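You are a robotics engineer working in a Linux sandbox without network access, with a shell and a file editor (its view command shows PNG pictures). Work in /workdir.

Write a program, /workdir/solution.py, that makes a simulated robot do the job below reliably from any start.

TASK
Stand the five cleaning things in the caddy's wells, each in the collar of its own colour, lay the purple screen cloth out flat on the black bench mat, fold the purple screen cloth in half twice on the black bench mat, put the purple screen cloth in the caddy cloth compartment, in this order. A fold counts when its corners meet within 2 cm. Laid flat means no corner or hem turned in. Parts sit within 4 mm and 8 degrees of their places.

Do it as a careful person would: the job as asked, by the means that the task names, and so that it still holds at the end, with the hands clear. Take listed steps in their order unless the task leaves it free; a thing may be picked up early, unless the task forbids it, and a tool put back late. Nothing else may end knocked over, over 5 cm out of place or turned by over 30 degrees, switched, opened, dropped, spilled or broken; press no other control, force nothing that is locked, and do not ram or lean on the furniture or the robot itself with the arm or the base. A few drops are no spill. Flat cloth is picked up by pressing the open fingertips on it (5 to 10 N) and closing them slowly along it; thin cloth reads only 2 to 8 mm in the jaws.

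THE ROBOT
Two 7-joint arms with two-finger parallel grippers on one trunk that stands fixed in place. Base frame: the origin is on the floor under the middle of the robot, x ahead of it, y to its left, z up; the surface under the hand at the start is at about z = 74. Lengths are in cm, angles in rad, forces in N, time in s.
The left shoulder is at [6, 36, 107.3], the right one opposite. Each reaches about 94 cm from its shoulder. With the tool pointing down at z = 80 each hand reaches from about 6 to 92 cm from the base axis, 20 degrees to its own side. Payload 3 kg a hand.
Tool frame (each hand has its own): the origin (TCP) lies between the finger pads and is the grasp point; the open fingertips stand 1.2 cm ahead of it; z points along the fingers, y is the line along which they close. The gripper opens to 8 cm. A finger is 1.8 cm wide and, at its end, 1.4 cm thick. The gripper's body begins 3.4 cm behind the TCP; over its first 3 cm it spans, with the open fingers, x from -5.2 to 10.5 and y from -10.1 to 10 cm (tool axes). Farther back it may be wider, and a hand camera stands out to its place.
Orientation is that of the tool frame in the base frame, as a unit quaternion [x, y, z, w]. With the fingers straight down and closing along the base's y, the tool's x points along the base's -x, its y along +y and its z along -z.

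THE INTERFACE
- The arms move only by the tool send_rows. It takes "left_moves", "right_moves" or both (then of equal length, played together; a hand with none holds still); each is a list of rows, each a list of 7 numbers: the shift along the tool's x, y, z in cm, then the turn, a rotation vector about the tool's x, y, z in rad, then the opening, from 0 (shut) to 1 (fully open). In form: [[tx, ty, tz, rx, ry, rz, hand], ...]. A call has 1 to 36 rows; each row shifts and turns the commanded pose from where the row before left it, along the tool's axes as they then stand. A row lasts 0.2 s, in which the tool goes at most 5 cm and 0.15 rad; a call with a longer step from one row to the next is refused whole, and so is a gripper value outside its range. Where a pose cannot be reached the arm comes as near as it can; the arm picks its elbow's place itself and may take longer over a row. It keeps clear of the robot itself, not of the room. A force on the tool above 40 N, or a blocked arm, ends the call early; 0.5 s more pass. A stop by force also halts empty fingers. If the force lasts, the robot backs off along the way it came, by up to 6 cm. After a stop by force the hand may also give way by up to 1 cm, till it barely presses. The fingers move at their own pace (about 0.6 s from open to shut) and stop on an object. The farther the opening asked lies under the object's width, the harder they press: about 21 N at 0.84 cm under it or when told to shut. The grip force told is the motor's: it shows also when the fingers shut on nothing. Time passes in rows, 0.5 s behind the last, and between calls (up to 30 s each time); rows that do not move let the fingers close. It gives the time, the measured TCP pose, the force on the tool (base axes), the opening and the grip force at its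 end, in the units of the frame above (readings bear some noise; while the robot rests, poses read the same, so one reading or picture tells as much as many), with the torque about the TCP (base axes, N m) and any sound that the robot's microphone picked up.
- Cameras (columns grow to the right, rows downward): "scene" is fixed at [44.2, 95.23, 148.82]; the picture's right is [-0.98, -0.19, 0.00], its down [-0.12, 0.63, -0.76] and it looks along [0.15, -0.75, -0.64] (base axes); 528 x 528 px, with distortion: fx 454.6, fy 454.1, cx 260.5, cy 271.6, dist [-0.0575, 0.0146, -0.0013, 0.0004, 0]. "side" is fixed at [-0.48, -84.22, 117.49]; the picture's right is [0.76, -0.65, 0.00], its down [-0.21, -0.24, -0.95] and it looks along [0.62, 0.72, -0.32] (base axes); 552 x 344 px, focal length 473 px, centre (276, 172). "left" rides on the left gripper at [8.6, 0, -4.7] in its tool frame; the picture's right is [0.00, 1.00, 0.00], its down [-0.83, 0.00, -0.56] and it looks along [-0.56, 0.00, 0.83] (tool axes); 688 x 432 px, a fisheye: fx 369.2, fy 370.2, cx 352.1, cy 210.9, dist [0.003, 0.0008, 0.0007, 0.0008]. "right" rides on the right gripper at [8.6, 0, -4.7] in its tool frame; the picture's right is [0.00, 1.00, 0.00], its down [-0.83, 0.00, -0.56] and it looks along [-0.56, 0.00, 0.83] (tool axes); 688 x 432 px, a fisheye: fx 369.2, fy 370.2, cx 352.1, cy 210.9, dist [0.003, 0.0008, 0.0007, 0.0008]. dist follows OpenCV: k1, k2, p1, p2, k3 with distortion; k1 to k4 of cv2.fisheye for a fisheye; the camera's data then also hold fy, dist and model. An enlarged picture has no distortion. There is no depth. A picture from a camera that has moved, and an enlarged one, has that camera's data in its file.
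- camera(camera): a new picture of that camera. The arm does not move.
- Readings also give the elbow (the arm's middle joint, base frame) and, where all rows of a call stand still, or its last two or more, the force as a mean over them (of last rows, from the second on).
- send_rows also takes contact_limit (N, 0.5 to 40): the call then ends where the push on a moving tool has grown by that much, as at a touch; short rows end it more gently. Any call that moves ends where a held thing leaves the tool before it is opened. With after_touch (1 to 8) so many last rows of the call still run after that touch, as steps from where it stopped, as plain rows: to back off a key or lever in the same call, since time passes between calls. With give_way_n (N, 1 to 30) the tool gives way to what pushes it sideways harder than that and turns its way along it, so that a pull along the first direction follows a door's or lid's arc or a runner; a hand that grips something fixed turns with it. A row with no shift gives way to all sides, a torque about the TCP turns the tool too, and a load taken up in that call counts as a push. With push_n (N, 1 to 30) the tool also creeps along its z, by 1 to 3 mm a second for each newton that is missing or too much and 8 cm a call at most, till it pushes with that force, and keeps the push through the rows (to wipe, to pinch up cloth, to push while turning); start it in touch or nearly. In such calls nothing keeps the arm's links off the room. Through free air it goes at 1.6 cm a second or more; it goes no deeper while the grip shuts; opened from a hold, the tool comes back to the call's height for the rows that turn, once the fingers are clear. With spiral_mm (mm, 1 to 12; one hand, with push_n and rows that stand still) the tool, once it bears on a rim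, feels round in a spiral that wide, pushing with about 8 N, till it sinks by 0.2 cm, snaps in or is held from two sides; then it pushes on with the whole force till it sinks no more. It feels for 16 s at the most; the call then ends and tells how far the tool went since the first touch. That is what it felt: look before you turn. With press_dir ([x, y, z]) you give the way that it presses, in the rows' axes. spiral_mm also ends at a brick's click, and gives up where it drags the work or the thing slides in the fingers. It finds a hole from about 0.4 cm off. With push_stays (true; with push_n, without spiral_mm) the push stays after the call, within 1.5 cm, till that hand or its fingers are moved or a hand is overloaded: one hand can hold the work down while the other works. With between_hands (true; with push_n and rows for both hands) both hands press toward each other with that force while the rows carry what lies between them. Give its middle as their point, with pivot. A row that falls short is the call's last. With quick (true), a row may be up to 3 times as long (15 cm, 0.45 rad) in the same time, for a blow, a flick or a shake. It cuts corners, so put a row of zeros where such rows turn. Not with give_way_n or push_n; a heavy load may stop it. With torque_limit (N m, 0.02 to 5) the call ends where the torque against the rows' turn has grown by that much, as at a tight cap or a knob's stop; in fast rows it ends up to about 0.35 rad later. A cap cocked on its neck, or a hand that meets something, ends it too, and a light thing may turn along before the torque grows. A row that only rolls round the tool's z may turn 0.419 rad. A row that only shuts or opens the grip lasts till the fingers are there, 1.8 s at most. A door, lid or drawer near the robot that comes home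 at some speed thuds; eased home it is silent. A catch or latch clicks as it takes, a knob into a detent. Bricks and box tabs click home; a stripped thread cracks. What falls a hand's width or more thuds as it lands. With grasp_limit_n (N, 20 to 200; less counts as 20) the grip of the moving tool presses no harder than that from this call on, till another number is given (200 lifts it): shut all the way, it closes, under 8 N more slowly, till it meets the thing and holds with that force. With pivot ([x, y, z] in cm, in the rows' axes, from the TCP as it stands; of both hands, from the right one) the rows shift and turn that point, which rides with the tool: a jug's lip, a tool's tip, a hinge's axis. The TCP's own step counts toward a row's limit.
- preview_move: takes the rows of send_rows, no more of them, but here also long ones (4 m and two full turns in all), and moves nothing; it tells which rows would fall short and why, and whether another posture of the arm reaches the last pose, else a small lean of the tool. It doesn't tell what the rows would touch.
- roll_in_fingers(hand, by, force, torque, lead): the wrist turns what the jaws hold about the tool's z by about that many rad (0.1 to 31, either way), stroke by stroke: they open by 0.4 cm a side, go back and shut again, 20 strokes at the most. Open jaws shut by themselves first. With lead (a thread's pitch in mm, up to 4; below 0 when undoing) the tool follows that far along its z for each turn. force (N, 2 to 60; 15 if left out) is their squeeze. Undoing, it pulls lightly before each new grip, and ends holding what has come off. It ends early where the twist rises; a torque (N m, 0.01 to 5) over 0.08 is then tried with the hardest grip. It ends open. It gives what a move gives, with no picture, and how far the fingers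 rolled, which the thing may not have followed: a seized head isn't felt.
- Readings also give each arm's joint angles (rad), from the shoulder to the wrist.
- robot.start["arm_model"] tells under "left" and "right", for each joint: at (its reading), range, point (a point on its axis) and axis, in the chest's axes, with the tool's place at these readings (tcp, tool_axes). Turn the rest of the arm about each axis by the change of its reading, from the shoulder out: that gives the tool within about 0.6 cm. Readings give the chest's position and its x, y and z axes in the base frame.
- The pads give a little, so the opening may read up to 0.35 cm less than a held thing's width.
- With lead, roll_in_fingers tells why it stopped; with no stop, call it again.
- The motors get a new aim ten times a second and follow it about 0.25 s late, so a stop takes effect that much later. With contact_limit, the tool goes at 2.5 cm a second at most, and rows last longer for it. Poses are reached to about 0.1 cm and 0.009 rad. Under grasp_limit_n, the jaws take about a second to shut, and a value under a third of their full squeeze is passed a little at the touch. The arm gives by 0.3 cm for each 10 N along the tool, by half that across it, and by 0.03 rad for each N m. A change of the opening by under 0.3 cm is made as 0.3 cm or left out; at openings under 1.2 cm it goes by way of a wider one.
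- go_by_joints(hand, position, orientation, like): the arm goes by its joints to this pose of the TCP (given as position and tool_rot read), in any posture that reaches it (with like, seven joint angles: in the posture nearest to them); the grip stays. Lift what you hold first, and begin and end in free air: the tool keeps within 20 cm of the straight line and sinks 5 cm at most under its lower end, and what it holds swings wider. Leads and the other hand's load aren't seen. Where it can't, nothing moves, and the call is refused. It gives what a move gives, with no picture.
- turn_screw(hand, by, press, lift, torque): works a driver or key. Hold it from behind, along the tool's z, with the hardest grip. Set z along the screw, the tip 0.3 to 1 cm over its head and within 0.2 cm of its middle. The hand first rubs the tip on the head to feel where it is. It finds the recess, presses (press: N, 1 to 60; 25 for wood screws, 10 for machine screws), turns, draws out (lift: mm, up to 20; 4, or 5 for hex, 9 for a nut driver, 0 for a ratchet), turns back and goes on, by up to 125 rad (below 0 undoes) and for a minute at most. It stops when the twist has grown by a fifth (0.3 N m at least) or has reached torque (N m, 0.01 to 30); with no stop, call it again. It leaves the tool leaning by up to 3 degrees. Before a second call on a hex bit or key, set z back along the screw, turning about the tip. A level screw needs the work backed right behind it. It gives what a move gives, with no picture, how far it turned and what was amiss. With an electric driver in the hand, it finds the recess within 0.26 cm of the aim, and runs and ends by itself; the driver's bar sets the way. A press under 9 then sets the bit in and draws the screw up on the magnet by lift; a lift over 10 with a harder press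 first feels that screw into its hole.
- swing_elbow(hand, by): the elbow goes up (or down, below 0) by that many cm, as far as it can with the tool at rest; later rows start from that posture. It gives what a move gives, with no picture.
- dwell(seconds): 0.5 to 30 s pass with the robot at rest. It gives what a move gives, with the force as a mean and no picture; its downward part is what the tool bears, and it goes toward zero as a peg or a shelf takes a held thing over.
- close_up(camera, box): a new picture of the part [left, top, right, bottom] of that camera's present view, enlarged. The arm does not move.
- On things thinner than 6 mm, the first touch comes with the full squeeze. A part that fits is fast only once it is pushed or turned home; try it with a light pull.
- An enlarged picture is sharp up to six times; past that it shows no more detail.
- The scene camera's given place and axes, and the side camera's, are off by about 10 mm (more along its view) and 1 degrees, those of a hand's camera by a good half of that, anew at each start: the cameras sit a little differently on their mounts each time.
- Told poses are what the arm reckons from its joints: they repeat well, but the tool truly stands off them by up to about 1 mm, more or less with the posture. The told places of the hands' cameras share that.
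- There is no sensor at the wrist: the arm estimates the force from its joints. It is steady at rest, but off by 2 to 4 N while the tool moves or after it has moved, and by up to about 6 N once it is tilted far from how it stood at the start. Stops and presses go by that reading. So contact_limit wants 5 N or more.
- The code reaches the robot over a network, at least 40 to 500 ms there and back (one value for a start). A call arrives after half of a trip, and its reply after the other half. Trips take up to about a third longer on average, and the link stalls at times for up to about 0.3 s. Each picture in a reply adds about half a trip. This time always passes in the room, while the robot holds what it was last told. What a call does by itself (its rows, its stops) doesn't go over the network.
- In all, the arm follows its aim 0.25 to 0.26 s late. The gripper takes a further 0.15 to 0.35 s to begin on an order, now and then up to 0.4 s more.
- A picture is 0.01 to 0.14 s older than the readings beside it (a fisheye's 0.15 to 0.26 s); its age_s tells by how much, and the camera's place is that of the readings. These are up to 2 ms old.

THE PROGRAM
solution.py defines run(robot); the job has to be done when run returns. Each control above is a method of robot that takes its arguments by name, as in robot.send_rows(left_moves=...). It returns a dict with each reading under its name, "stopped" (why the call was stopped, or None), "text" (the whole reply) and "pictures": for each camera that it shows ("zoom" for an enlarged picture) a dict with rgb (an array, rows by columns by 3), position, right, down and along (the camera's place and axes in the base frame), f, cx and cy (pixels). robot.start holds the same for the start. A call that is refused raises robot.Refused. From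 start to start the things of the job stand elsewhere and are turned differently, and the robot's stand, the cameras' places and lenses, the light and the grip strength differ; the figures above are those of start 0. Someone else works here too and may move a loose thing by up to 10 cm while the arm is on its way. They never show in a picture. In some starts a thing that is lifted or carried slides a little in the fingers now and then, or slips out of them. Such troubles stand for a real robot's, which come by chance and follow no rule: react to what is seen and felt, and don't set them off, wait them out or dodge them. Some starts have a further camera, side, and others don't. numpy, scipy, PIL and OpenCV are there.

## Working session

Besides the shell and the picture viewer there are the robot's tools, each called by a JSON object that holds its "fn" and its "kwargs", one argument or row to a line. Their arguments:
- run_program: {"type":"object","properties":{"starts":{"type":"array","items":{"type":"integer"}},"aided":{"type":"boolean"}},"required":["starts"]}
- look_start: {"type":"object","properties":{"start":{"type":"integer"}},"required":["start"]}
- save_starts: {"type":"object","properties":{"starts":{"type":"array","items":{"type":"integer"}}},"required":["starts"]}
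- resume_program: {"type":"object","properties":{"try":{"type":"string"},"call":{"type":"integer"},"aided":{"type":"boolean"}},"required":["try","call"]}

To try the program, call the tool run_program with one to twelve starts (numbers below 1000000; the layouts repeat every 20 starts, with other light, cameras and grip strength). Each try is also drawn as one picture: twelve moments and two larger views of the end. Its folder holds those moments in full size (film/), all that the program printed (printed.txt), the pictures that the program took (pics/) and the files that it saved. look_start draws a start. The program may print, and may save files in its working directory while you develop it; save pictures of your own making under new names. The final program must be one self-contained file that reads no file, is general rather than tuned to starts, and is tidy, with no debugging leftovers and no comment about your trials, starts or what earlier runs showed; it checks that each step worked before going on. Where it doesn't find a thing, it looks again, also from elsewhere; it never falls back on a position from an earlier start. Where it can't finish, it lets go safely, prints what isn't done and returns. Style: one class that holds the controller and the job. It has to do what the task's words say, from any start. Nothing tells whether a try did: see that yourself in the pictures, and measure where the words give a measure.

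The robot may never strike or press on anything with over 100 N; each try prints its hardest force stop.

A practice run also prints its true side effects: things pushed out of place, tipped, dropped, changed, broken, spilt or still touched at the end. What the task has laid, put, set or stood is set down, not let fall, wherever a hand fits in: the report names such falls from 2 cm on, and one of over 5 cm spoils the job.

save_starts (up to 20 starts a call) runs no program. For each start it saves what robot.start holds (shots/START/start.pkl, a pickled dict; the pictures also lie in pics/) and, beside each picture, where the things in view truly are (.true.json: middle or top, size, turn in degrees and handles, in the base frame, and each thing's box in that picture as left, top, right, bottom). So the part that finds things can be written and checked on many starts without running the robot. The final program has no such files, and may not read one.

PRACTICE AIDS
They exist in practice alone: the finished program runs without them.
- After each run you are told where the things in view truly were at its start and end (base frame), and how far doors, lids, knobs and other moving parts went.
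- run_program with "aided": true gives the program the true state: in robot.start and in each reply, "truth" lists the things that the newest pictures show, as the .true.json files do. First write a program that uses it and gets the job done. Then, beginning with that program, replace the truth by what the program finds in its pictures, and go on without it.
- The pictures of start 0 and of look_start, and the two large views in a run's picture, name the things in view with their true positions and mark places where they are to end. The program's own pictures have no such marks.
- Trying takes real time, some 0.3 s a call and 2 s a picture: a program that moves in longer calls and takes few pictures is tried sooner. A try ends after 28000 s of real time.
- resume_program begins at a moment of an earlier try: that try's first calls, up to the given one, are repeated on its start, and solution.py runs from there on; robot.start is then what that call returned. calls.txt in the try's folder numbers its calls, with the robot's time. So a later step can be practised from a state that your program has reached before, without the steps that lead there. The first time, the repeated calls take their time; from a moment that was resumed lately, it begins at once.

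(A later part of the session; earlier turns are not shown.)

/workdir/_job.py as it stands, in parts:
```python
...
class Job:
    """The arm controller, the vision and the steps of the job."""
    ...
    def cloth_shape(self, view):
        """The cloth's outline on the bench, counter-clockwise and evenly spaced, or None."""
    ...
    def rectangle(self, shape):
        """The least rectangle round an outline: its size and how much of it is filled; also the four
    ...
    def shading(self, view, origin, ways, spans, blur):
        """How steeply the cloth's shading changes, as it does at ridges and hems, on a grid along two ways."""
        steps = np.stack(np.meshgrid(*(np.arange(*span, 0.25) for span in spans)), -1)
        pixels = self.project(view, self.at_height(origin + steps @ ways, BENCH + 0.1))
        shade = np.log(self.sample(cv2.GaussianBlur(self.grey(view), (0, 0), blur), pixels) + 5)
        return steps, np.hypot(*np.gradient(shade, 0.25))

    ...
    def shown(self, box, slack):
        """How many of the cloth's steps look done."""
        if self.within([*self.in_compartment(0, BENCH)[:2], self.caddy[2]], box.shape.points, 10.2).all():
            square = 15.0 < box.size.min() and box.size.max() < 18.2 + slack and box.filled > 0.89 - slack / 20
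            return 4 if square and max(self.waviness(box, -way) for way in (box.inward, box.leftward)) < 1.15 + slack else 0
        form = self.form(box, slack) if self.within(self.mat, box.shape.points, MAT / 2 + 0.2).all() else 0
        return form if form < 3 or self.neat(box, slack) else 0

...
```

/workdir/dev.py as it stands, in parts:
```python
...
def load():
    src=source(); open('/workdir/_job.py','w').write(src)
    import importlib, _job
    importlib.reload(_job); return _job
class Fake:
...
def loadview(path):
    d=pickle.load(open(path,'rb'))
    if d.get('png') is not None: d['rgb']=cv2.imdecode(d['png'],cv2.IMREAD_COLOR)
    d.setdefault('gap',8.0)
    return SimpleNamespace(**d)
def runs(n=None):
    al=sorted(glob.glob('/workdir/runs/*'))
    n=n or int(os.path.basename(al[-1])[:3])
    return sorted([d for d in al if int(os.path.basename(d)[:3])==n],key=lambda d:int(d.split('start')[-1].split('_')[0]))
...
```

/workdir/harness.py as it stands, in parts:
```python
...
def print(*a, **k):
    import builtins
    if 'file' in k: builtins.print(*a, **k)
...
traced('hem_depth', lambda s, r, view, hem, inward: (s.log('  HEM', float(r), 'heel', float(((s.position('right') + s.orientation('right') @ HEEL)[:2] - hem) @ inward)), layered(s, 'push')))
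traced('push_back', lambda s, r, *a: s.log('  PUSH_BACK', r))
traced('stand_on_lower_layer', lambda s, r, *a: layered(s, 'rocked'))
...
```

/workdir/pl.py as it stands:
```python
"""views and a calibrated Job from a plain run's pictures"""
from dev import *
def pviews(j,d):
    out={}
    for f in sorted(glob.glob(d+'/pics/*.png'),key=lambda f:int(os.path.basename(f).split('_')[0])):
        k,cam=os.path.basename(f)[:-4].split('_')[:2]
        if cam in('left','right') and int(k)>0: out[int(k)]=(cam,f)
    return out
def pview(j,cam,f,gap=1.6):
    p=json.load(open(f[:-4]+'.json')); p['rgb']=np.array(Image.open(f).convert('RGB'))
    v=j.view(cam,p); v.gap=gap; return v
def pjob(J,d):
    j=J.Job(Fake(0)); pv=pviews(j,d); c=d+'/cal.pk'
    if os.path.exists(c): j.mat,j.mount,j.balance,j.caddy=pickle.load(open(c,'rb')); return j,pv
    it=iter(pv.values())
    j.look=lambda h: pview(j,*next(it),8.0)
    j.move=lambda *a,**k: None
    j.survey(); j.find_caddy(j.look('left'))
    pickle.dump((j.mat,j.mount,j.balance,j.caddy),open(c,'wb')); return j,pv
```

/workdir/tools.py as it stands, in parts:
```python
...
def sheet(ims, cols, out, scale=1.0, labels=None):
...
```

```bash
cd /workdir && cat > pcol.py <<'E'
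"""collect packet views (mat and compartment) with true spread into packets.pk"""
from pl import *
import re
J=load(); out=[]
for n in (57,58,60,62,63):
  for d in runs(n):
    for f in sorted(glob.glob(d+'/v[0-9]*.pkl')):
        v=loadview(f); t=[x for x in v.state.get('truth',[]) if 'purple' in x['name']]
        if not t or v.caddy is None: continue
        t=t[0]; c=np.array(t['own_corners'])
        if np.ptp(c,axis=0).max()<9 and 0.23<t.get('lies_open',0)<0.33 and v.origin[2]>100:
            j=J.Job(Fake(0)); j.mount,j.mat,j.balance,j.caddy=v.mount,v.mat,v.balance,v.caddy
            sh=j.cloth_shape(v)
            if not sh or sh.sure.mean()<0.99: continue
            b=j.rectangle(sh)
            if b.size.min()<14.5 or b.size.max()>20: continue
            out.append(dict(tag=f"{n}/{d.split('start')[-1]}/{os.path.basename(f)[1:4]}{v.camera[0]}",f=f,spread=J.cdist(c,c).max(),dz=np.ptp(c[:,2]),stowed=b.middle[1]>j.mat[1]+30))
for n in map(int,sys.argv[1:]):
  for d in runs(n):
    j,pv=pjob(J,d); txt=open(d+'/printed.txt').read()
    for k,(cam,f) in pv.items():
        v=pview(j,cam,f)
        if v.origin[2]<100 or k<150: continue
        sh=j.cloth_shape(v)
        if not sh or sh.sure.mean()<0.99: continue
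        b=j.rectangle(sh)
        if b.size.min()<14.5 or b.size.max()>20 or b.filled<0.85: continue
        out.append(dict(tag=f"{n}/{d.split('start')[-1]}/{k}{cam[0]}",f=f,d=d,cam=cam,spread=-1,dz=-1,stowed=b.middle[1]>j.mat[1]+30))
pickle.dump(out,open('packets.pk','wb')); print(len(out))
E
cat > pget.py <<'E'
from pl import *
def packets(J):
    for p in pickle.load(open('/workdir/packets.pk','rb')):
        if 'd' in p: j,_=pjob(J,p['d']); v=pview(j,p['cam'],p['f'])
        else:
            v=loadview(p['f']); j=J.Job(Fake(0)); j.mount,j.mat,j.balance,j.caddy=v.mount,v.mat,v.balance,v.caddy
        yield p,j,v,j.rectangle(j.cloth_shape(v))
E
time python3 pcol.py 64 && python3 - <<'E'
from pget import *
J=load()
for p,j,v,b in packets(J):
    if p['tag'][-1]=='r' and not p['stowed'] and 0: continue
    ways=np.array([b.inward,b.leftward]); 
    tip=b.tips[3] if p['stowed'] else b.tips[1]
    w=np.array([-b.inward,b.leftward]) if p['stowed'] else ways
    st,sl=j.shading(v,tip,w,[(0.7,4.5)]*2,1.5)
    from scipy.spatial.distance import cdist
    pts=(tip+st@w).reshape(-1,2); ins=np.array([cv2.pointPolygonTest(b.shape.points.astype(np.float32),tuple(map(float,q)),True) for q in pts]).reshape(sl.shape)>0.6
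    _,s2=j.shading(v,b.middle,ways,[(-6.2,6.2)]*2,1.5)
    print(p['tag'],'S' if p['stowed'] else 'M',j.shown(b,0),'%.1f dz %.1f'%(p['spread'],p['dz']),'corner %.2f %.2f'%(np.percentile(sl[ins],95),np.percentile(sl[ins],80)),'all %.2f'%np.percentile(s2,98),np.round(b.size,1))
E
```

```text
177
57/120/411r M 0 8.4 dz 0.5 corner 0.10 0.07 all 0.12 [19.8 18.4]
57/120/523r M 3 1.7 dz 0.6 corner 0.10 0.07 all 0.10 [16.5 16. ]
57/120/530l M 3 1.7 dz 0.6 corner 0.08 0.06 all 0.10 [16.5 16.2]
57/120/543l S 4 1.8 dz 0.6 corner 0.13 0.06 all 0.08 [16.6 17.7]
57/124/325r M 3 1.4 dz 0.2 corner 0.08 0.06 all 0.08 [16.5 17.3]
57/124/446r M 0 1.9 dz 0.2 corner 0.08 0.05 all 0.12 [16.4 16.4]
57/124/452l M 0 1.9 dz 0.2 corner 0.07 0.05 all 0.12 [16.4 16.4]
57/124/465l S 4 1.6 dz 0.4 corner 0.08 0.05 all 0.14 [16.6 16.6]
57/127/366r M 3 1.4 dz 0.8 corner 0.07 0.05 all 0.10 [16.2 16.2]
57/127/374l M 3 1.4 dz 0.8 corner 0.07 0.05 all 0.10 [16.6 16.3]
57/127/386l S 4 1.0 dz 0.6 corner 0.08 0.05 all 0.07 [16.6 16.8]
57/129/393r M 3 1.3 dz 0.5 corner 0.09 0.07 all 0.10 [16.7 16.5]
57/129/399l M 3 1.3 dz 0.5 corner 0.10 0.06 all 0.11 [16.7 16.4]
57/129/412l S 4 1.8 dz 0.6 corner 0.11 0.07 all 0.09 [16.1 17.8]
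57/134/393r M 3 1.1 dz 0.2 corner 0.08 0.06 all 0.09 [16.3 16.4]
57/134/399l M 3 1.1 dz 0.2 corner 0.09 0.06 all 0.10 [16.5 16.4]
57/134/412l S 4 1.0 dz 0.3 corner 0.14 0.07 all 0.08 [16.5 17. ]
57/144/339r M 3 1.0 dz 0.4 corner 0.08 0.06 all 0.10 [16.4 16.4]
57/144/346l M 3 1.0 dz 0.4 corner 0.07 0.06 all 0.11 [16.4 16.5]
57/144/358l S 4 0.9 dz 0.5 corner 0.06 0.05 all 0.08 [16.5 16.5]
57/147/356r M 3 1.4 dz 0.5 corner 0.10 0.07 all 0.11 [16.6 16.5]
57/147/363l M 3 1.4 dz 0.5 corner 0.08 0.06 all 0.11 [16.5 16.5]
57/147/375l S 4 1.2 dz 0.6 corner 0.09 0.06 all 0.14 [16.6 16.4]
57/149/522r M 0 3.9 dz 0.8 corner 0.10 0.07 all 0.27 [16.1 16.6]
57/149/528l M 0 3.9 dz 0.8 corner 0.08 0.06 all 0.23 [16.3 16.5]
57/149/541l S 4 2.0 dz 0.6 corner 0.10 0.07 all 0.26 [16.5 16.5]
57/154/296r M 3 1.2 dz 0.3 corner 0.06 0.05 all 0.08 [16.6 16.2]
57/154/302l M 3 1.2 dz 0.3 corner 0.08 0.06 all 0.09 [16.6 16.2]
57/154/315l S 0 1.9 dz 0.5 corner 0.14 0.07 all 0.08 [17.9 17.1]
57/154/434r M 3 1.3 dz 0.3 corner 0.08 0.06 all 0.09 [16.5 16.7]
57/154/440l M 3 1.3 dz 0.3 corner 0.08 0.06 all 0.09 [16.6 16.8]
57/154/453l S 4 1.5 dz 0.3 corner 0.16 0.12 all 0.10 [16.7 17.1]
57/158/413r M 0 4.7 dz 0.2 corner 0.08 0.06 all 0.11 [16.6 16.3]
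57/158/419l M 0 4.7 dz 0.2 corner 0.08 0.06 all 0.11 [16.9 16.3]
57/158/432l S 0 5.3 dz 0.3 corner 0.10 0.07 all 0.09 [16.2 17.8]
58/160/348r M 3 2.3 dz 1.0 corner 0.12 0.08 all 0.11 [16.6 16.4]
58/160/355l M 3 2.3 dz 1.0 corner 0.10 0.07 all 0.11 [16.6 16.4]
58/160/368l S 0 4.3 dz 1.2 corner 0.47 0.18 all 0.25 [17.8 19. ]
58/164/312r M 3 1.4 dz 0.3 corner 0.20 0.09 all 0.09 [16.6 16.8]
58/164/318l M 3 1.4 dz 0.3 corner 0.16 0.07 all 0.10 [16.6 16.9]
58/164/331l S 4 1.2 dz 0.3 corner 0.19 0.06 all 0.08 [16.9 16.7]
58/167/286r M 3 1.7 dz 0.4 corner 0.14 0.06 all 0.11 [16.  16.8]
58/167/293l M 3 1.7 dz 0.4 corner 0.09 0.06 all 0.11 [16.1 16.6]
58/167/305l S 0 5.4 dz 0.8 corner 0.18 0.10 all 0.18 [19.2 17.2]
58/167/498r M 3 1.2 dz 0.6 corner 0.08 0.06 all 0.11 [16.6 16.4]
58/167/506l M 3 1.2 dz 0.6 corner 0.08 0.06 all 0.11 [16.6 16.4]
58/167/518l S 4 0.9 dz 0.6 corner 0.07 0.05 all 0.08 [16.5 16.5]
58/172/279r M 0 2.2 dz 0.3 corner 0.08 0.06 all 0.13 [16.7 17.6]
58/172/413r M 3 1.2 dz 0.3 corner 0.09 0.06 all 0.12 [16.5 16.3]
58/172/419l M 3 1.2 dz 0.3 corner 0.09 0.07 all 0.14 [16.7 16.3]
58/172/432l S 0 1.8 dz 0.8 corner 0.44 0.23 all 0.14 [16.9 18.1]
58/173/276r M 3 0.9 dz 0.3 corner 0.08 0.06 all 0.10 [16.4 16.6]
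58/173/284l M 3 0.9 dz 0.3 corner 0.07 0.05 all 0.10 [16.5 16.4]
58/173/296l S 0 6.9 dz 3.0 corner 0.12 0.09 all 0.13 [19. 19.]
58/173/499r M 3 1.8 dz 0.8 corner 0.09 0.06 all 0.09 [16.8 16.5]
58/173/505l M 3 1.8 dz 0.8 corner 0.07 0.05 all 0.09 [16.7 16.5]
58/173/518l S 4 1.7 dz 0.8 corner 0.09 0.06 all 0.07 [16.6 16.5]
58/174/638r M 3 1.3 dz 0.6 corner 0.12 0.07 all 0.11 [16.  16.4]
58/175/289r M 3 2.1 dz 0.5 corner 0.10 0.07 all 0.11 [16.6 16.7]
58/175/296l M 0 2.1 dz 0.5 corner 0.07 0.05 all 0.11 [16.7 16.8]
58/175/309l S 4 2.5 dz 0.4 corner 0.08 0.06 all 0.10 [16.6 16.4]
58/177/284r M 3 1.0 dz 0.6 corner 0.09 0.08 all 0.09 [16.5 16.3]
58/177/290l M 3 1.0 dz 0.6 corner 0.08 0.06 all 0.11 [16.7 16.3]
58/177/302l S 4 1.0 dz 0.6 corner 0.07 0.05 all 0.09 [16.4 16.8]
58/178/324r M 3 1.4 dz 0.4 corner 0.07 0.06 all 0.09 [16.3 16.4]
58/178/331l M 3 1.4 dz 0.4 corner 0.08 0.06 all 0.11 [16.3 16.4]
58/178/344l S 4 1.4 dz 0.4 corner 0.12 0.06 all 0.10 [16.3 17.4]
58/179/348r M 0 4.0 dz 0.4 corner 0.11 0.09 all 0.18 [16.3 17.6]
58/179/546r M 3 1.7 dz 1.4 corner 0.13 0.09 all 0.17 [16.2 16.4]
58/179/551l M 3 1.7 dz 1.4 corner 0.13 0.09 all 0.18 [16.2 16.2]
58/179/563l S 0 2.4 dz 1.3 corner 1.74 0.24 all 0.14 [16.7 17.7]
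60/272/174r M 0 6.3 dz 0.4 corner 0.10 0.08 all 0.15 [18.6 17.3]
60/272/194r M 0 6.6 dz 0.1 corner 0.28 0.16 all 0.15 [15.6 17.3]
60/286/222r M 3 2.5 dz 0.3 corner 0.13 0.08 all 0.09 [16.4 16.7]
60/286/228l M 3 2.5 dz 0.3 corner 0.11 0.06 all 0.10 [16.4 16.7]
60/286/240l S 4 2.9 dz 0.3 corner 0.05 0.03 all 0.15 [16.4 17.5]
60/292/192r M 0 4.5 dz 0.5 corner 0.10 0.07 all 0.12 [19.4 16.6]
60/296/136r M 0 2.2 dz 0.5 corner 0.11 0.07 all 0.08 [17.6 16.5]
60/296/141l M 0 2.2 dz 0.5 corner 0.09 0.06 all 0.10 [17.6 16.5]
60/296/152l M 0 2.2 dz 0.6 corner 0.11 0.07 all 0.10 [17.6 16.5]
60/296/164l S 0 2.5 dz 0.8 corner 1.66 0.21 all 0.09 [16.6 18.9]
62/320/181r M 3 0.6 dz 0.4 corner 0.08 0.06 all 0.10 [16.  16.4]
62/320/188l M 3 0.6 dz 0.4 corner 0.07 0.05 all 0.10 [16.  16.4]
62/321/136r M 3 1.0 dz 0.2 corner 0.10 0.08 all 0.12 [16.8 16.4]
62/321/142l M 3 1.0 dz 0.2 corner 0.09 0.07 all 0.14 [16.7 16.7]
62/321/154l S 4 0.7 dz 0.3 corner 0.07 0.05 all 0.07 [16.7 16.6]
62/327/147r M 3 0.7 dz 0.4 corner 0.07 0.05 all 0.10 [16.6 16.6]
62/327/153l M 3 0.7 dz 0.4 corner 0.07 0.05 all 0.09 [16.6 16.6]
62/327/166l S 0 1.5 dz 0.4 corner 0.06 0.04 all 0.09 [18.4 16.3]
62/332/135r M 3 1.2 dz 0.2 corner 0.08 0.07 all 0.10 [16.8 16.6]
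62/332/142l M 3 1.2 dz 0.2 corner 0.10 0.08 all 0.14 [16.7 16.4]
62/332/155l S 4 1.3 dz 0.3 corner 0.07 0.06 all 0.11 [16.7 16.6]
62/374/139r M 3 1.2 dz 0.4 corner 0.07 0.05 all 0.09 [16.8 16.4]
62/374/146l M 3 1.2 dz 0.4 corner 0.07 0.05 all 0.10 [16.8 16.5]
62/374/158l S 4 1.1 dz 0.4 corner 0.06 0.05 all 0.08 [16.8 16.8]
63/400/184r M 3 1.0 dz 0.1 corner 0.07 0.05 all 0.12 [16.7 16.7]
63/400/190l M 3 1.0 dz 0.1 corner 0.09 0.06 all 0.12 [17.  16.4]
63/400/203l S 4 0.8 dz 0.2 corner 0.07 0.05 all 0.07 [16.4 16.8]
63/401/144r M 3 1.2 dz 0.3 corner 0.06 0.05 all 0.08 [16.8 16.3]
63/401/150l M 3 1.2 dz 0.3 corner 0.09 0.07 all 0.12 [17.1 16.3]
63/401/162l S 4 1.0 dz 0.3 corner 0.06 0.04 all 0.09 [16.4 16.8]
63/402/143r M 3 1.9 dz 0.6 corner 0.07 0.06 all 0.15 [16.7 16.1]
63/402/150l M 3 1.9 dz 0.6 corner 0.09 0.06 all 0.16 [16.9 16.3]
63/402/162l S 4 1.6 dz 0.5 corner 0.08 0.06 all 0.17 [16.4 17. ]
63/403/139r M 3 1.1 dz 0.3 corner 0.08 0.06 all 0.13 [17.  16.2]
63/403/144l M 3 1.1 dz 0.3 corner 0.07 0.05 all 0.11 [16.8 16.4]
63/403/156l S 4 0.7 dz 0.4 corner 0.11 0.08 all 0.13 [16.4 16.9]
63/404/168r M 3 1.3 dz 0.7 corner 0.07 0.06 all 0.10 [16.6 16.2]
63/404/174l M 3 1.3 dz 0.7 corner 0.07 0.05 all 0.10 [16.6 16.2]
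63/404/186l S 4 1.1 dz 0.7 corner 0.12 0.06 all 0.07 [16.6 17. ]
63/405/140r M 3 0.9 dz 0.2 corner 0.07 0.05 all 0.07 [16.4 16.4]
63/405/145l M 3 0.9 dz 0.2 corner 0.09 0.06 all 0.10 [16.4 16.4]
63/405/158l S 4 1.3 dz 0.2 corner 0.09 0.06 all 0.09 [16.7 16.4]
63/407/137r M 3 1.5 dz 0.5 corner 0.07 0.05 all 0.11 [16.6 16.6]
63/407/145l M 3 1.5 dz 0.5 corner 0.08 0.05 all 0.11 [16.6 16.7]
63/407/157l S 4 1.4 dz 0.5 corner 0.07 0.05 all 0.09 [16.8 16.6]
63/409/142r M 3 1.1 dz 0.2 corner 0.10 0.07 all 0.12 [16.4 16.4]
63/409/148l M 3 1.1 dz 0.2 corner 0.08 0.06 all 0.11 [16.6 16.2]
63/409/160l S 4 0.8 dz 0.2 corner 0.07 0.05 all 0.08 [16.4 16.5]
63/410/200r M 3 1.7 dz 1.1 corner 0.08 0.06 all 0.12 [16.9 16.4]
63/410/206l M 3 1.7 dz 1.1 corner 0.08 0.06 all 0.11 [16.8 16.4]
63/410/218l S 4 1.5 dz 1.1 corner 0.10 0.08 all 0.11 [16.8 16.5]
63/412/138r M 3 1.0 dz 0.2 corner 0.10 0.07 all 0.11 [16.7 16.2]
63/412/145l M 3 1.0 dz 0.2 corner 0.11 0.08 all 0.14 [16.9 16.2]
63/412/158l S 4 1.1 dz 0.3 corner 0.07 0.05 all 0.09 [16.6 16.6]
63/413/133r M 3 1.3 dz 0.3 corner 0.07 0.05 all 0.09 [16.6 16.4]
63/413/140l M 3 1.3 dz 0.3 corner 0.07 0.05 all 0.09 [16.4 16.7]
63/413/153l S 4 1.4 dz 0.4 corner 0.08 0.05 all 0.09 [16.6 16.5]
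63/414/196r M 3 1.0 dz 0.4 corner 0.07 0.05 all 0.09 [16.4 16.5]
63/414/202l M 3 1.0 dz 0.4 corner 0.07 0.05 all 0.10 [16.4 16.5]
63/414/215l S 4 0.7 dz 0.4 corner 0.06 0.04 all 0.07 [16.4 16.7]
64/1000/368r M 3 -1.0 dz -1.0 corner 0.23 0.13 all 0.10 [16.5 16.4]
64/1000/375l M 3 -1.0 dz -1.0 corner 0.29 0.09 all 0.10 [16.5 16.3]
64/1000/388l S 4 -1.0 dz -1.0 corner 0.17 0.09 all 0.08 [16.5 17. ]
64/1001/392r M 3 -1.0 dz -1.0 corner 0.15 0.12 all 0.13 [16.6 16.1]
64/1001/398l M 3 -1.0 dz -1.0 corner 0.21 0.12 all 0.14 [16.9 16.1]
64/1001/411l S 4 -1.0 dz -1.0 corner 0.11 0.08 all 0.10 [16.4 17. ]
64/1003/340r M 3 -1.0 dz -1.0 corner 0.09 0.07 all 0.14 [16.6 16.2]
64/1003/345l M 3 -1.0 dz -1.0 corner 0.09 0.06 all 0.12 [16.8 16. ]
64/1003/358l S 4 -1.0 dz -1.0 corner 0.09 0.07 all 0.13 [16.6 16.6]
64/1005/355r M 3 -1.0 dz -1.0 corner 0.18 0.12 all 0.11 [16.6 16.5]
64/1005/361l M 3 -1.0 dz -1.0 corner 0.10 0.08 all 0.10 [16.6 16.7]
64/1005/375l S 4 -1.0 dz -1.0 corner 0.09 0.06 all 0.08 [16.8 16.5]
64/1006/430r M 3 -1.0 dz -1.0 corner 0.08 0.07 all 0.09 [16.7 16.4]
64/1006/437l M 3 -1.0 dz -1.0 corner 0.08 0.06 all 0.10 [16.7 16.2]
64/1006/450l S 4 -1.0 dz -1.0 corner 0.08 0.06 all 0.09 [16.4 16.8]
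64/1008/346r M 3 -1.0 dz -1.0 corner 0.08 0.06 all 0.09 [16.4 16.8]
64/1008/352l M 3 -1.0 dz -1.0 corner 0.07 0.05 all 0.10 [16.4 16.8]
64/1008/365l S 4 -1.0 dz -1.0 corner 0.08 0.06 all 0.08 [16.7 16.7]
64/1011/471r M 3 -1.0 dz -1.0 corner 0.08 0.06 all 0.10 [16.3 16.3]
64/1011/477l M 3 -1.0 dz -1.0 corner 0.08 0.06 all 0.10 [16.4 16.4]
64/1011/491l S 4 -1.0 dz -1.0 corner 0.08 0.06 all 0.12 [16.4 16.5]
64/1015/340r M 3 -1.0 dz -1.0 corner 0.08 0.05 all 0.09 [16.5 16.5]
64/1015/347l M 3 -1.0 dz -1.0 corner 0.09 0.06 all 0.11 [16.4 16.6]
64/1015/361l S 0 -1.0 dz -1.0 corner 0.08 0.06 all 0.08 [17.6 16.5]
64/1015/512r M 3 -1.0 dz -1.0 corner 0.08 0.06 all 0.09 [16.4 16.6]
64/1015/519l M 3 -1.0 dz -1.0 corner 0.09 0.06 all 0.11 [16.7 16.6]
64/1015/533l S 4 -1.0 dz -1.0 corner 0.08 0.06 all 0.09 [16.9 16.6]
64/1016/319r M 3 -1.0 dz -1.0 corner 0.09 0.07 all 0.10 [16.7 16.4]
64/1016/325l M 3 -1.0 dz -1.0 corner 0.09 0.06 all 0.10 [16.8 16.5]
64/1016/339l S 0 -1.0 dz -1.0 corner 0.15 0.09 all 0.09 [16.8 18.4]
64/1016/544r M 3 -1.0 dz -1.0 corner 0.12 0.08 all 0.10 [16.3 16.6]
64/1016/552l M 3 -1.0 dz -1.0 corner 0.12 0.09 all 0.10 [16.4 16.6]
64/1016/565l S 4 -1.0 dz -1.0 corner 0.09 0.06 all 0.09 [16.5 16.7]
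64/1017/398r M 3 -1.0 dz -1.0 corner 0.10 0.08 all 0.11 [16.4 16.5]
64/1017/406l M 3 -1.0 dz -1.0 corner 0.06 0.05 all 0.09 [16.6 16.6]
64/1017/419l S 4 -1.0 dz -1.0 corner 0.08 0.05 all 0.09 [16.6 16.5]
64/1018/325r M 3 -1.0 dz -1.0 corner 0.07 0.05 all 0.14 [16.5 16.4]
64/1018/333l M 3 -1.0 dz -1.0 corner 0.08 0.06 all 0.14 [16.6 16.3]
64/1018/346l S 4 -1.0 dz -1.0 corner 0.13 0.07 all 0.09 [16.3 17.4]
64/1019/483r M 3 -1.0 dz -1.0 corner 0.10 0.08 all 0.13 [16.6 16.5]
64/1019/489l M 3 -1.0 dz -1.0 corner 0.12 0.09 all 0.13 [16.7 16.4]
64/1019/502l S 0 -1.0 dz -1.0 corner 1.22 0.42 all 0.11 [17.2 18.2]
64/1019/657r M 0 -1.0 dz -1.0 corner 0.10 0.08 all 0.13 [16.3 16.9]
64/1019/781r M 3 -1.0 dz -1.0 corner 0.10 0.08 all 0.15 [16.7 16.6]
64/1019/787l M 3 -1.0 dz -1.0 corner 0.13 0.09 all 0.15 [16.7 16.4]
64/1019/800l S 4 -1.0 dz -1.0 corner 0.10 0.07 all 0.35 [16.8 16.6]
real	0m57.316s
user	0m58.913s
sys	0m2.675s
```

```bash
cd /workdir && for d in runs/063_start*; do echo "== ${d##*start} $(grep -h 'PUSH_BACK\|HEM ' $d/log.txt | sed 's/.*\] *//' | tr '\n' ';' | sed 's/HEM //g; s/heel//g; s/PUSH_BACK //g')"; grep -h -E "LAY4 (strip|rocked|held|box)" $d/log.txt | sed 's/.*LAY4 //' | uniq | tr '\n' '|'; echo; grep -h "pinch ok" $d/log.txt | tail -2 | sed 's/.*pinch ok//' | tr '\n' '|'; echo; done
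```

```text
== 400 TAKE_done;0.3  -0.9;0.62  0.7;1.14  1.03;1.74  1.66;False;-0.7  -0.5;-0.74  -0.28;True;
strip (0.0 -0.2 0.1) (0.1 31.6 -0.2) (0.3 31.3 -0.1) max 31.8|rocked (-0.1 0.2 0.0) (0.2 31.7 -0.1) (0.3 31.1 0.0) max 31.7|held (1.0 -0.2 0.0) (0.1 -0.8 0.0) (0.4 -0.2 0.1) max 1.1|box (1.0 -0.2 0.0) (0.1 -0.7 0.0) (0.3 -0.1 0.1) max 1.0|box (-0.1 0.5 0.0) (0.6 0.1 0.1) (0.2 0.5 0.2) max 0.8|
 l 0.19 33.4 r 0.3 33.2| l 0.42 3.2|
== 401 0.1  -0.9;0.1  0.6;True;
strip (0.2 0.0 0.0) (0.0 31.4 0.0) (-0.1 31.5 0.1) max 31.5|rocked (0.0 0.3 0.1) (-0.1 31.4 0.0) (-0.2 31.2 0.0) max 31.4|held (0.9 0.8 -0.1) (0.1 0.0 0.1) (0.2 -0.1 0.2) max 1.2|box (0.9 0.8 -0.1) (0.1 0.0 0.1) (0.2 -0.1 0.2) max 1.2|box (-0.5 0.4 -0.1) (0.2 0.2 0.1) (0.4 0.2 0.2) max 1.0|
 l 0.15 22.4 r 0.3 31.1| l 0.34 10.6|
== 402 -0.02  -0.96;0.06  0.43;True;
strip (0.3 0.3 0.4) (0.0 31.4 0.1) (-0.1 31.7 0.2) max 31.7|rocked (0.3 0.6 0.4) (0.0 31.3 0.1) (-0.1 31.4 0.2) max 31.4|held (0.6 1.8 -0.4) (0.2 0.0 0.0) (0.3 0.2 0.1) max 1.9|box (0.6 1.8 -0.4) (0.2 0.0 0.1) (0.2 0.2 0.2) max 1.9|box (-1.5 0.4 -0.4) (0.0 0.3 0.0) (-0.1 0.2 0.1) max 1.6|
 l 0.17 21.0 r 0.34 21.1| l 0.27 21.1|
== 403 -0.14  -0.97;0.22  0.39;0.26  0.7;True;
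strip (0.2 0.0 0.1) (-0.2 31.3 0.0) (-0.1 31.5 0.0) max 31.5|rocked (0.2 0.4 0.1) (-0.2 31.0 0.0) (-0.1 31.4 0.0) max 31.4|held (0.8 0.8 -0.2) (0.3 -0.1 0.1) (0.1 0.0 0.1) max 1.1|box (0.8 0.8 -0.2) (0.3 -0.1 0.1) (0.1 0.0 0.1) max 1.1|box (-0.5 0.4 -0.2) (0.1 0.2 0.2) (0.1 0.1 0.1) max 0.7|
 l 0.14 42.6 r 0.36 12.6| l 0.25 42.0|
== 404 0.1  -0.89;0.5  0.46;0.66  0.98;0.78  1.25;True;
strip (0.1 0.1 0.1) (-0.1 31.2 0.4) (-0.2 31.6 0.6) max 31.6|rocked (0.1 0.4 0.1) (-0.1 31.0 0.3) (-0.1 31.1 0.5) max 31.1|held (1.2 0.1 0.0) (0.1 0.1 0.6) (0.1 0.1 0.7) max 1.3|box (1.2 0.1 0.0) (0.1 0.1 0.6) (0.1 0.1 0.7) max 1.3|box (-0.3 0.7 -0.1) (0.0 0.2 0.5) (0.6 0.6 0.6) max 1.1|
 l 0.2 11.5 r 0.41 5.4| l 0.26 44.4|
== 405 0.02  -0.86;0.18  0.51;0.26  0.72;True;
strip (0.3 0.3 0.4) (0.3 31.5 0.0) (0.1 31.6 0.1) max 31.6|rocked (0.3 0.6 0.4) (0.3 31.5 0.0) (0.1 31.3 0.0) max 31.5|held (0.6 0.4 0.0) (-0.1 -0.2 0.2) (-0.2 -0.1 0.2) max 1.0|box (0.5 0.4 0.0) (-0.1 -0.3 0.2) (-0.2 -0.1 0.2) max 0.9|box (-0.6 -0.1 -0.1) (0.3 0.1 0.0) (0.7 0.0 0.1) max 1.3|
 l 0.19 30.0 r 0.3 30.0| l 0.19 30.2|
== 407 0.06  -0.92;0.22  0.52;0.26  0.69;True;
strip (0.3 0.2 0.1) (-0.1 31.5 0.2) (-0.1 31.6 0.3) max 31.6|rocked (0.3 0.5 0.1) (0.0 31.6 0.3) (-0.1 31.3 0.3) max 31.6|held (0.4 1.1 -0.1) (-0.2 -0.2 0.4) (-0.1 0.2 0.4) max 1.5|box (0.4 1.1 -0.2) (-0.2 -0.2 0.3) (-0.1 0.2 0.3) max 1.5|box (-0.9 0.2 -0.2) (0.4 0.2 0.2) (0.3 0.1 0.3) max 1.4|
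 l 0.17 33.7 r 0.48 3.6| l 0.24 33.6|
== 409 0.14  -0.89;0.18  0.52;0.22  0.75;True;
strip (0.3 0.2 0.2) (0.3 31.5 0.0) (0.1 31.7 0.1) max 31.7|rocked (0.2 0.5 0.1) (0.3 31.5 0.0) (0.1 31.3 0.0) max 31.5|held (0.9 0.7 -0.1) (0.1 0.0 0.1) (0.3 0.1 0.2) max 1.1|box (0.9 0.7 -0.1) (0.1 0.0 0.0) (0.2 0.1 0.1) max 1.1|box (-0.6 0.5 -0.1) (0.1 0.2 0.0) (0.2 0.3 0.1) max 0.8|
 l 0.18 21.3 r 0.34 20.5| l 0.34 14.0|
== 410 TAKE_done;-0.06  -0.88;0.06  0.42;True;
strip (0.3 0.5 0.4) (0.3 31.4 0.8) (0.4 31.5 0.9) max 31.5|rocked (0.3 0.8 0.4) (0.3 31.4 0.8) (0.3 31.3 0.8) max 31.4|held (0.6 1.2 -0.1) (0.3 0.1 0.8) (0.3 0.1 0.9) max 1.5|box (0.7 1.3 -0.2) (0.3 0.1 0.7) (0.3 0.1 0.9) max 1.7|box (-1.0 0.2 -0.4) (0.0 0.4 0.7) (-0.2 0.3 0.7) max 1.5|
 l 0.12 39.6 r 0.27 39.8| l 0.33 15.5|
== 412 -0.02  -0.85;-0.06  0.42;True;
strip (0.3 0.3 0.1) (0.3 31.6 0.0) (0.1 31.7 0.1) max 31.7|rocked (0.3 0.4 0.1) (0.3 31.5 0.0) (0.1 31.3 0.0) max 31.5|held (0.7 0.6 -0.1) (-0.1 0.2 0.1) (-0.1 0.3 0.2) max 0.9|box (0.8 0.6 -0.1) (-0.1 0.2 0.0) (-0.1 0.3 0.1) max 1.0|box (-0.7 0.4 -0.1) (-0.1 0.1 0.1) (0.4 0.4 0.2) max 1.1|
 l 0.17 36.2 r 0.29 36.1| l 0.2 36.3|
== 413 -0.02  -0.86;-0.02  0.38;True;
strip (0.4 0.2 0.3) (0.2 31.6 0.0) (0.2 31.5 0.1) max 31.6|rocked (0.3 0.5 0.3) (0.2 31.6 0.0) (0.1 31.3 0.1) max 31.6|held (0.5 0.8 -0.1) (-0.1 -0.3 0.2) (0.1 0.1 0.2) max 1.3|box (0.5 0.8 -0.1) (-0.1 -0.3 0.1) (0.1 0.1 0.2) max 1.3|box (-0.9 0.3 -0.2) (0.3 0.1 0.2) (0.4 0.3 0.2) max 1.4|
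 l 0.16 33.3 r 0.39 7.8| l 0.23 32.9|
== 414 TAKE_done;0.18  -0.9;0.38  0.69;0.42  0.84;True;
strip (0.0 -0.6 0.0) (0.0 30.6 -0.1) (0.0 31.6 0.0) max 32.2|rocked (0.0 -0.9 0.0) (0.1 30.1 -0.1) (-0.1 30.7 0.1) max 31.6|held (-0.8 -0.4 0.0) (-0.7 0.0 0.3) (-0.9 -0.3 0.4) max 1.0|box (-0.8 -0.4 0.0) (-0.6 0.0 0.3) (-0.9 -0.3 0.4) max 1.0|box (0.5 -0.3 0.0) (0.1 0.0 0.3) (0.5 -0.2 0.4) max 0.7|
 l 0.17 39.6 r 0.26 39.5| l 0.23 38.5|
```

```bash
cd /workdir && python3 - <<'E'
import numpy as np,cv2
from PIL import Image
from tools import sheet
ims=[];labs=[]
for row in ((('1015','347'),('1016','325'),('1019','489'),('1018','333')),(('1015','361'),('1016','339'),('1019','502'),('1018','346'))):
    for s,k in row:
        im=Image.open(f'runs/064_start{s}/pics/{k}_left.png').convert('RGB').crop((230,40,490,300)).resize((480,480),Image.BICUBIC)
        y=np.array(im); ims.append(np.clip(y*(200/np.percentile(y[...,2],90)),0,255).astype(np.uint8)); labs.append(s+' '+k)
sheet(ims,4,'v/a.png',0.9,labs)
E
grep -n -E "BOX|pinch ok" runs/063_start402/log.txt | cut -c1-80
```

```text
1:[21 t25] BOX 0 at [60.7, -36.1] size [16.5, 19.0] fill 0.69 gaps [0.3, 1.7, 0.
11:[90 t207] BOX 0 at [52.7, -1.4] size [24.2, 32.0] fill 0.95 gaps [0.0, 0.2, 0
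14:[102 t233] BOX 1 at [61.6, -2.3] size [32.4, 32.2] fill 0.96 gaps [0.4, 0.7, 
15:[109 t258] pinch ok l 0.23 7.3 r 0.23 9.7
17:[118 t284] BOX 2 at [55.4, -1.8] size [16.4, 32.4] fill 0.95 gaps [0.3, 0.5, 
25:[132 t314] pinch ok l 0.17 21.0 r 0.34 21.1
29:[143 t346] BOX 3 at [55.3, -2.4] size [16.7, 16.1] fill 0.94 gaps [0.2, 0.4, 
32:[150 t358] BOX 3 at [55.4, -2.3] size [16.9, 16.3] fill 0.94 gaps [0.1, 0.3, 
34:[156 t371] pinch ok l 0.27 21.1
36:[162 t389] BOX 3 at [62.4, 44.1] size [16.4, 17.0] fill 0.93 gaps [1.3, 0.1, 
```

View /workdir/v/a.png

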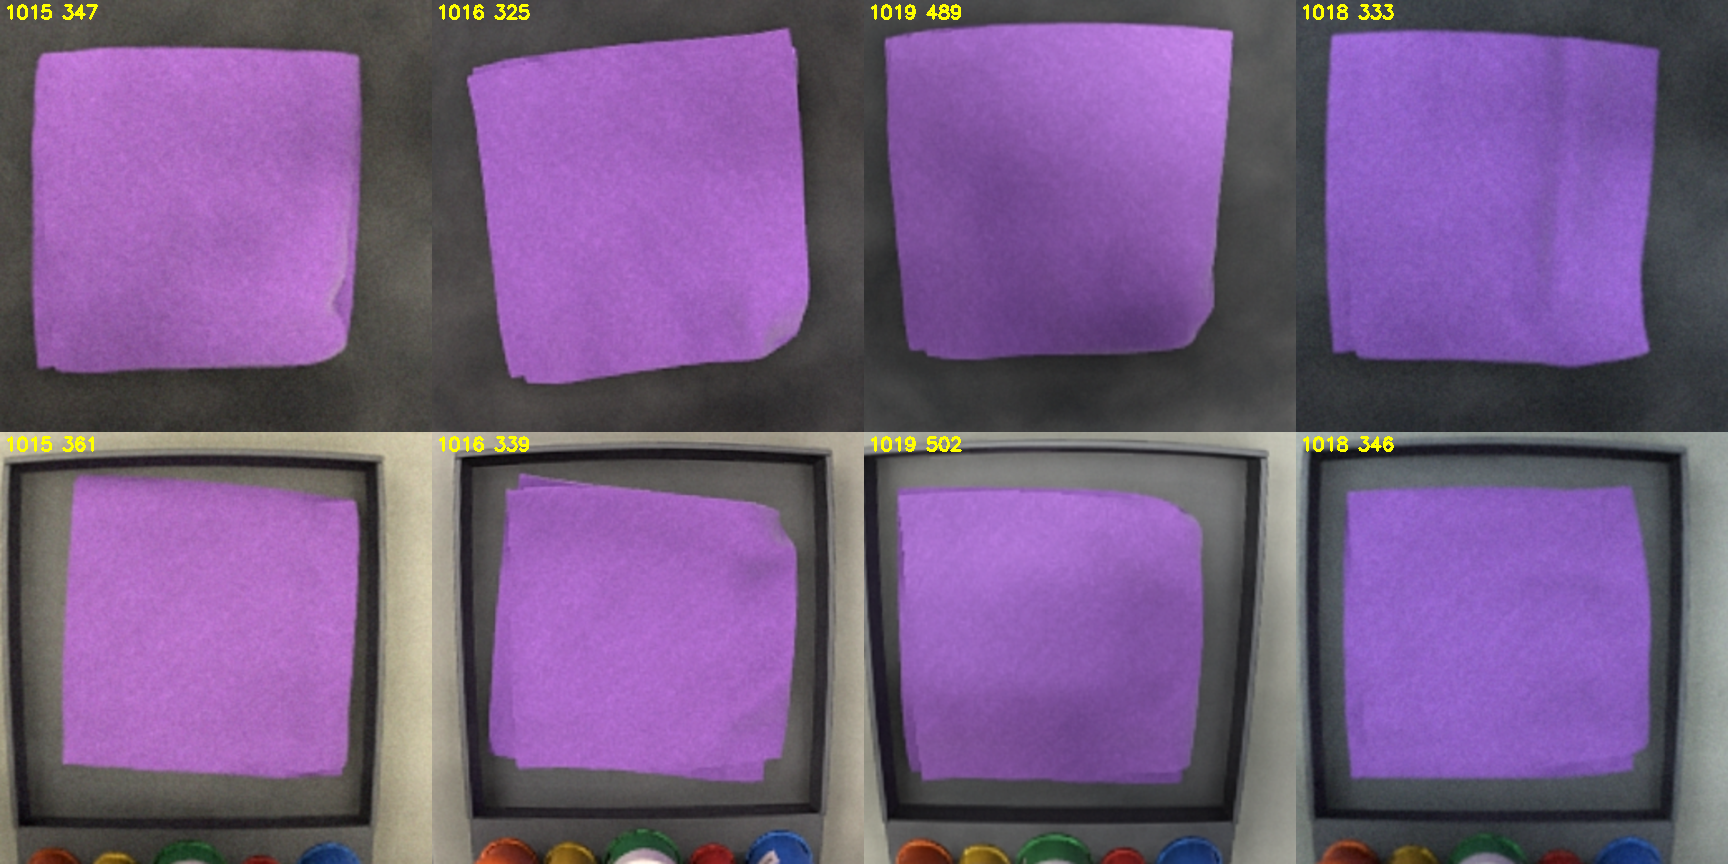

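```bash
cd /workdir && ls src && wc -l src/*.py && cat ed.py && cat plain.py
```

```text
00_head.py
10_geom.py
20_motion.py
30_camera.py
40_things.py
50_stock.py
60_clothsee.py
70_cloth.py
80_fold.py
90_run.py
   88 src/00_head.py
   51 src/10_geom.py
  153 src/20_motion.py
  173 src/30_camera.py
  189 src/40_things.py
  350 src/50_stock.py
  138 src/60_clothsee.py
  275 src/70_cloth.py
  162 src/80_fold.py
   35 src/90_run.py
 1614 total
import re
def sub(f, a, b, n=1):
    p='/workdir/src/'+f; s=open(p).read(); assert s.count(a)==n,(f,a,s.count(a)); open(p,'w').write(s.replace(a,b))
def between(f, a, b, new):
    p='/workdir/src/'+f; s=open(p).read(); i=s.index(a); k=s.index(b,i+1) if b else len(s); open(p,'w').write(s[:i]+new+s[k:])
import dev
open('/workdir/solution.py','w').write(dev.source())
```

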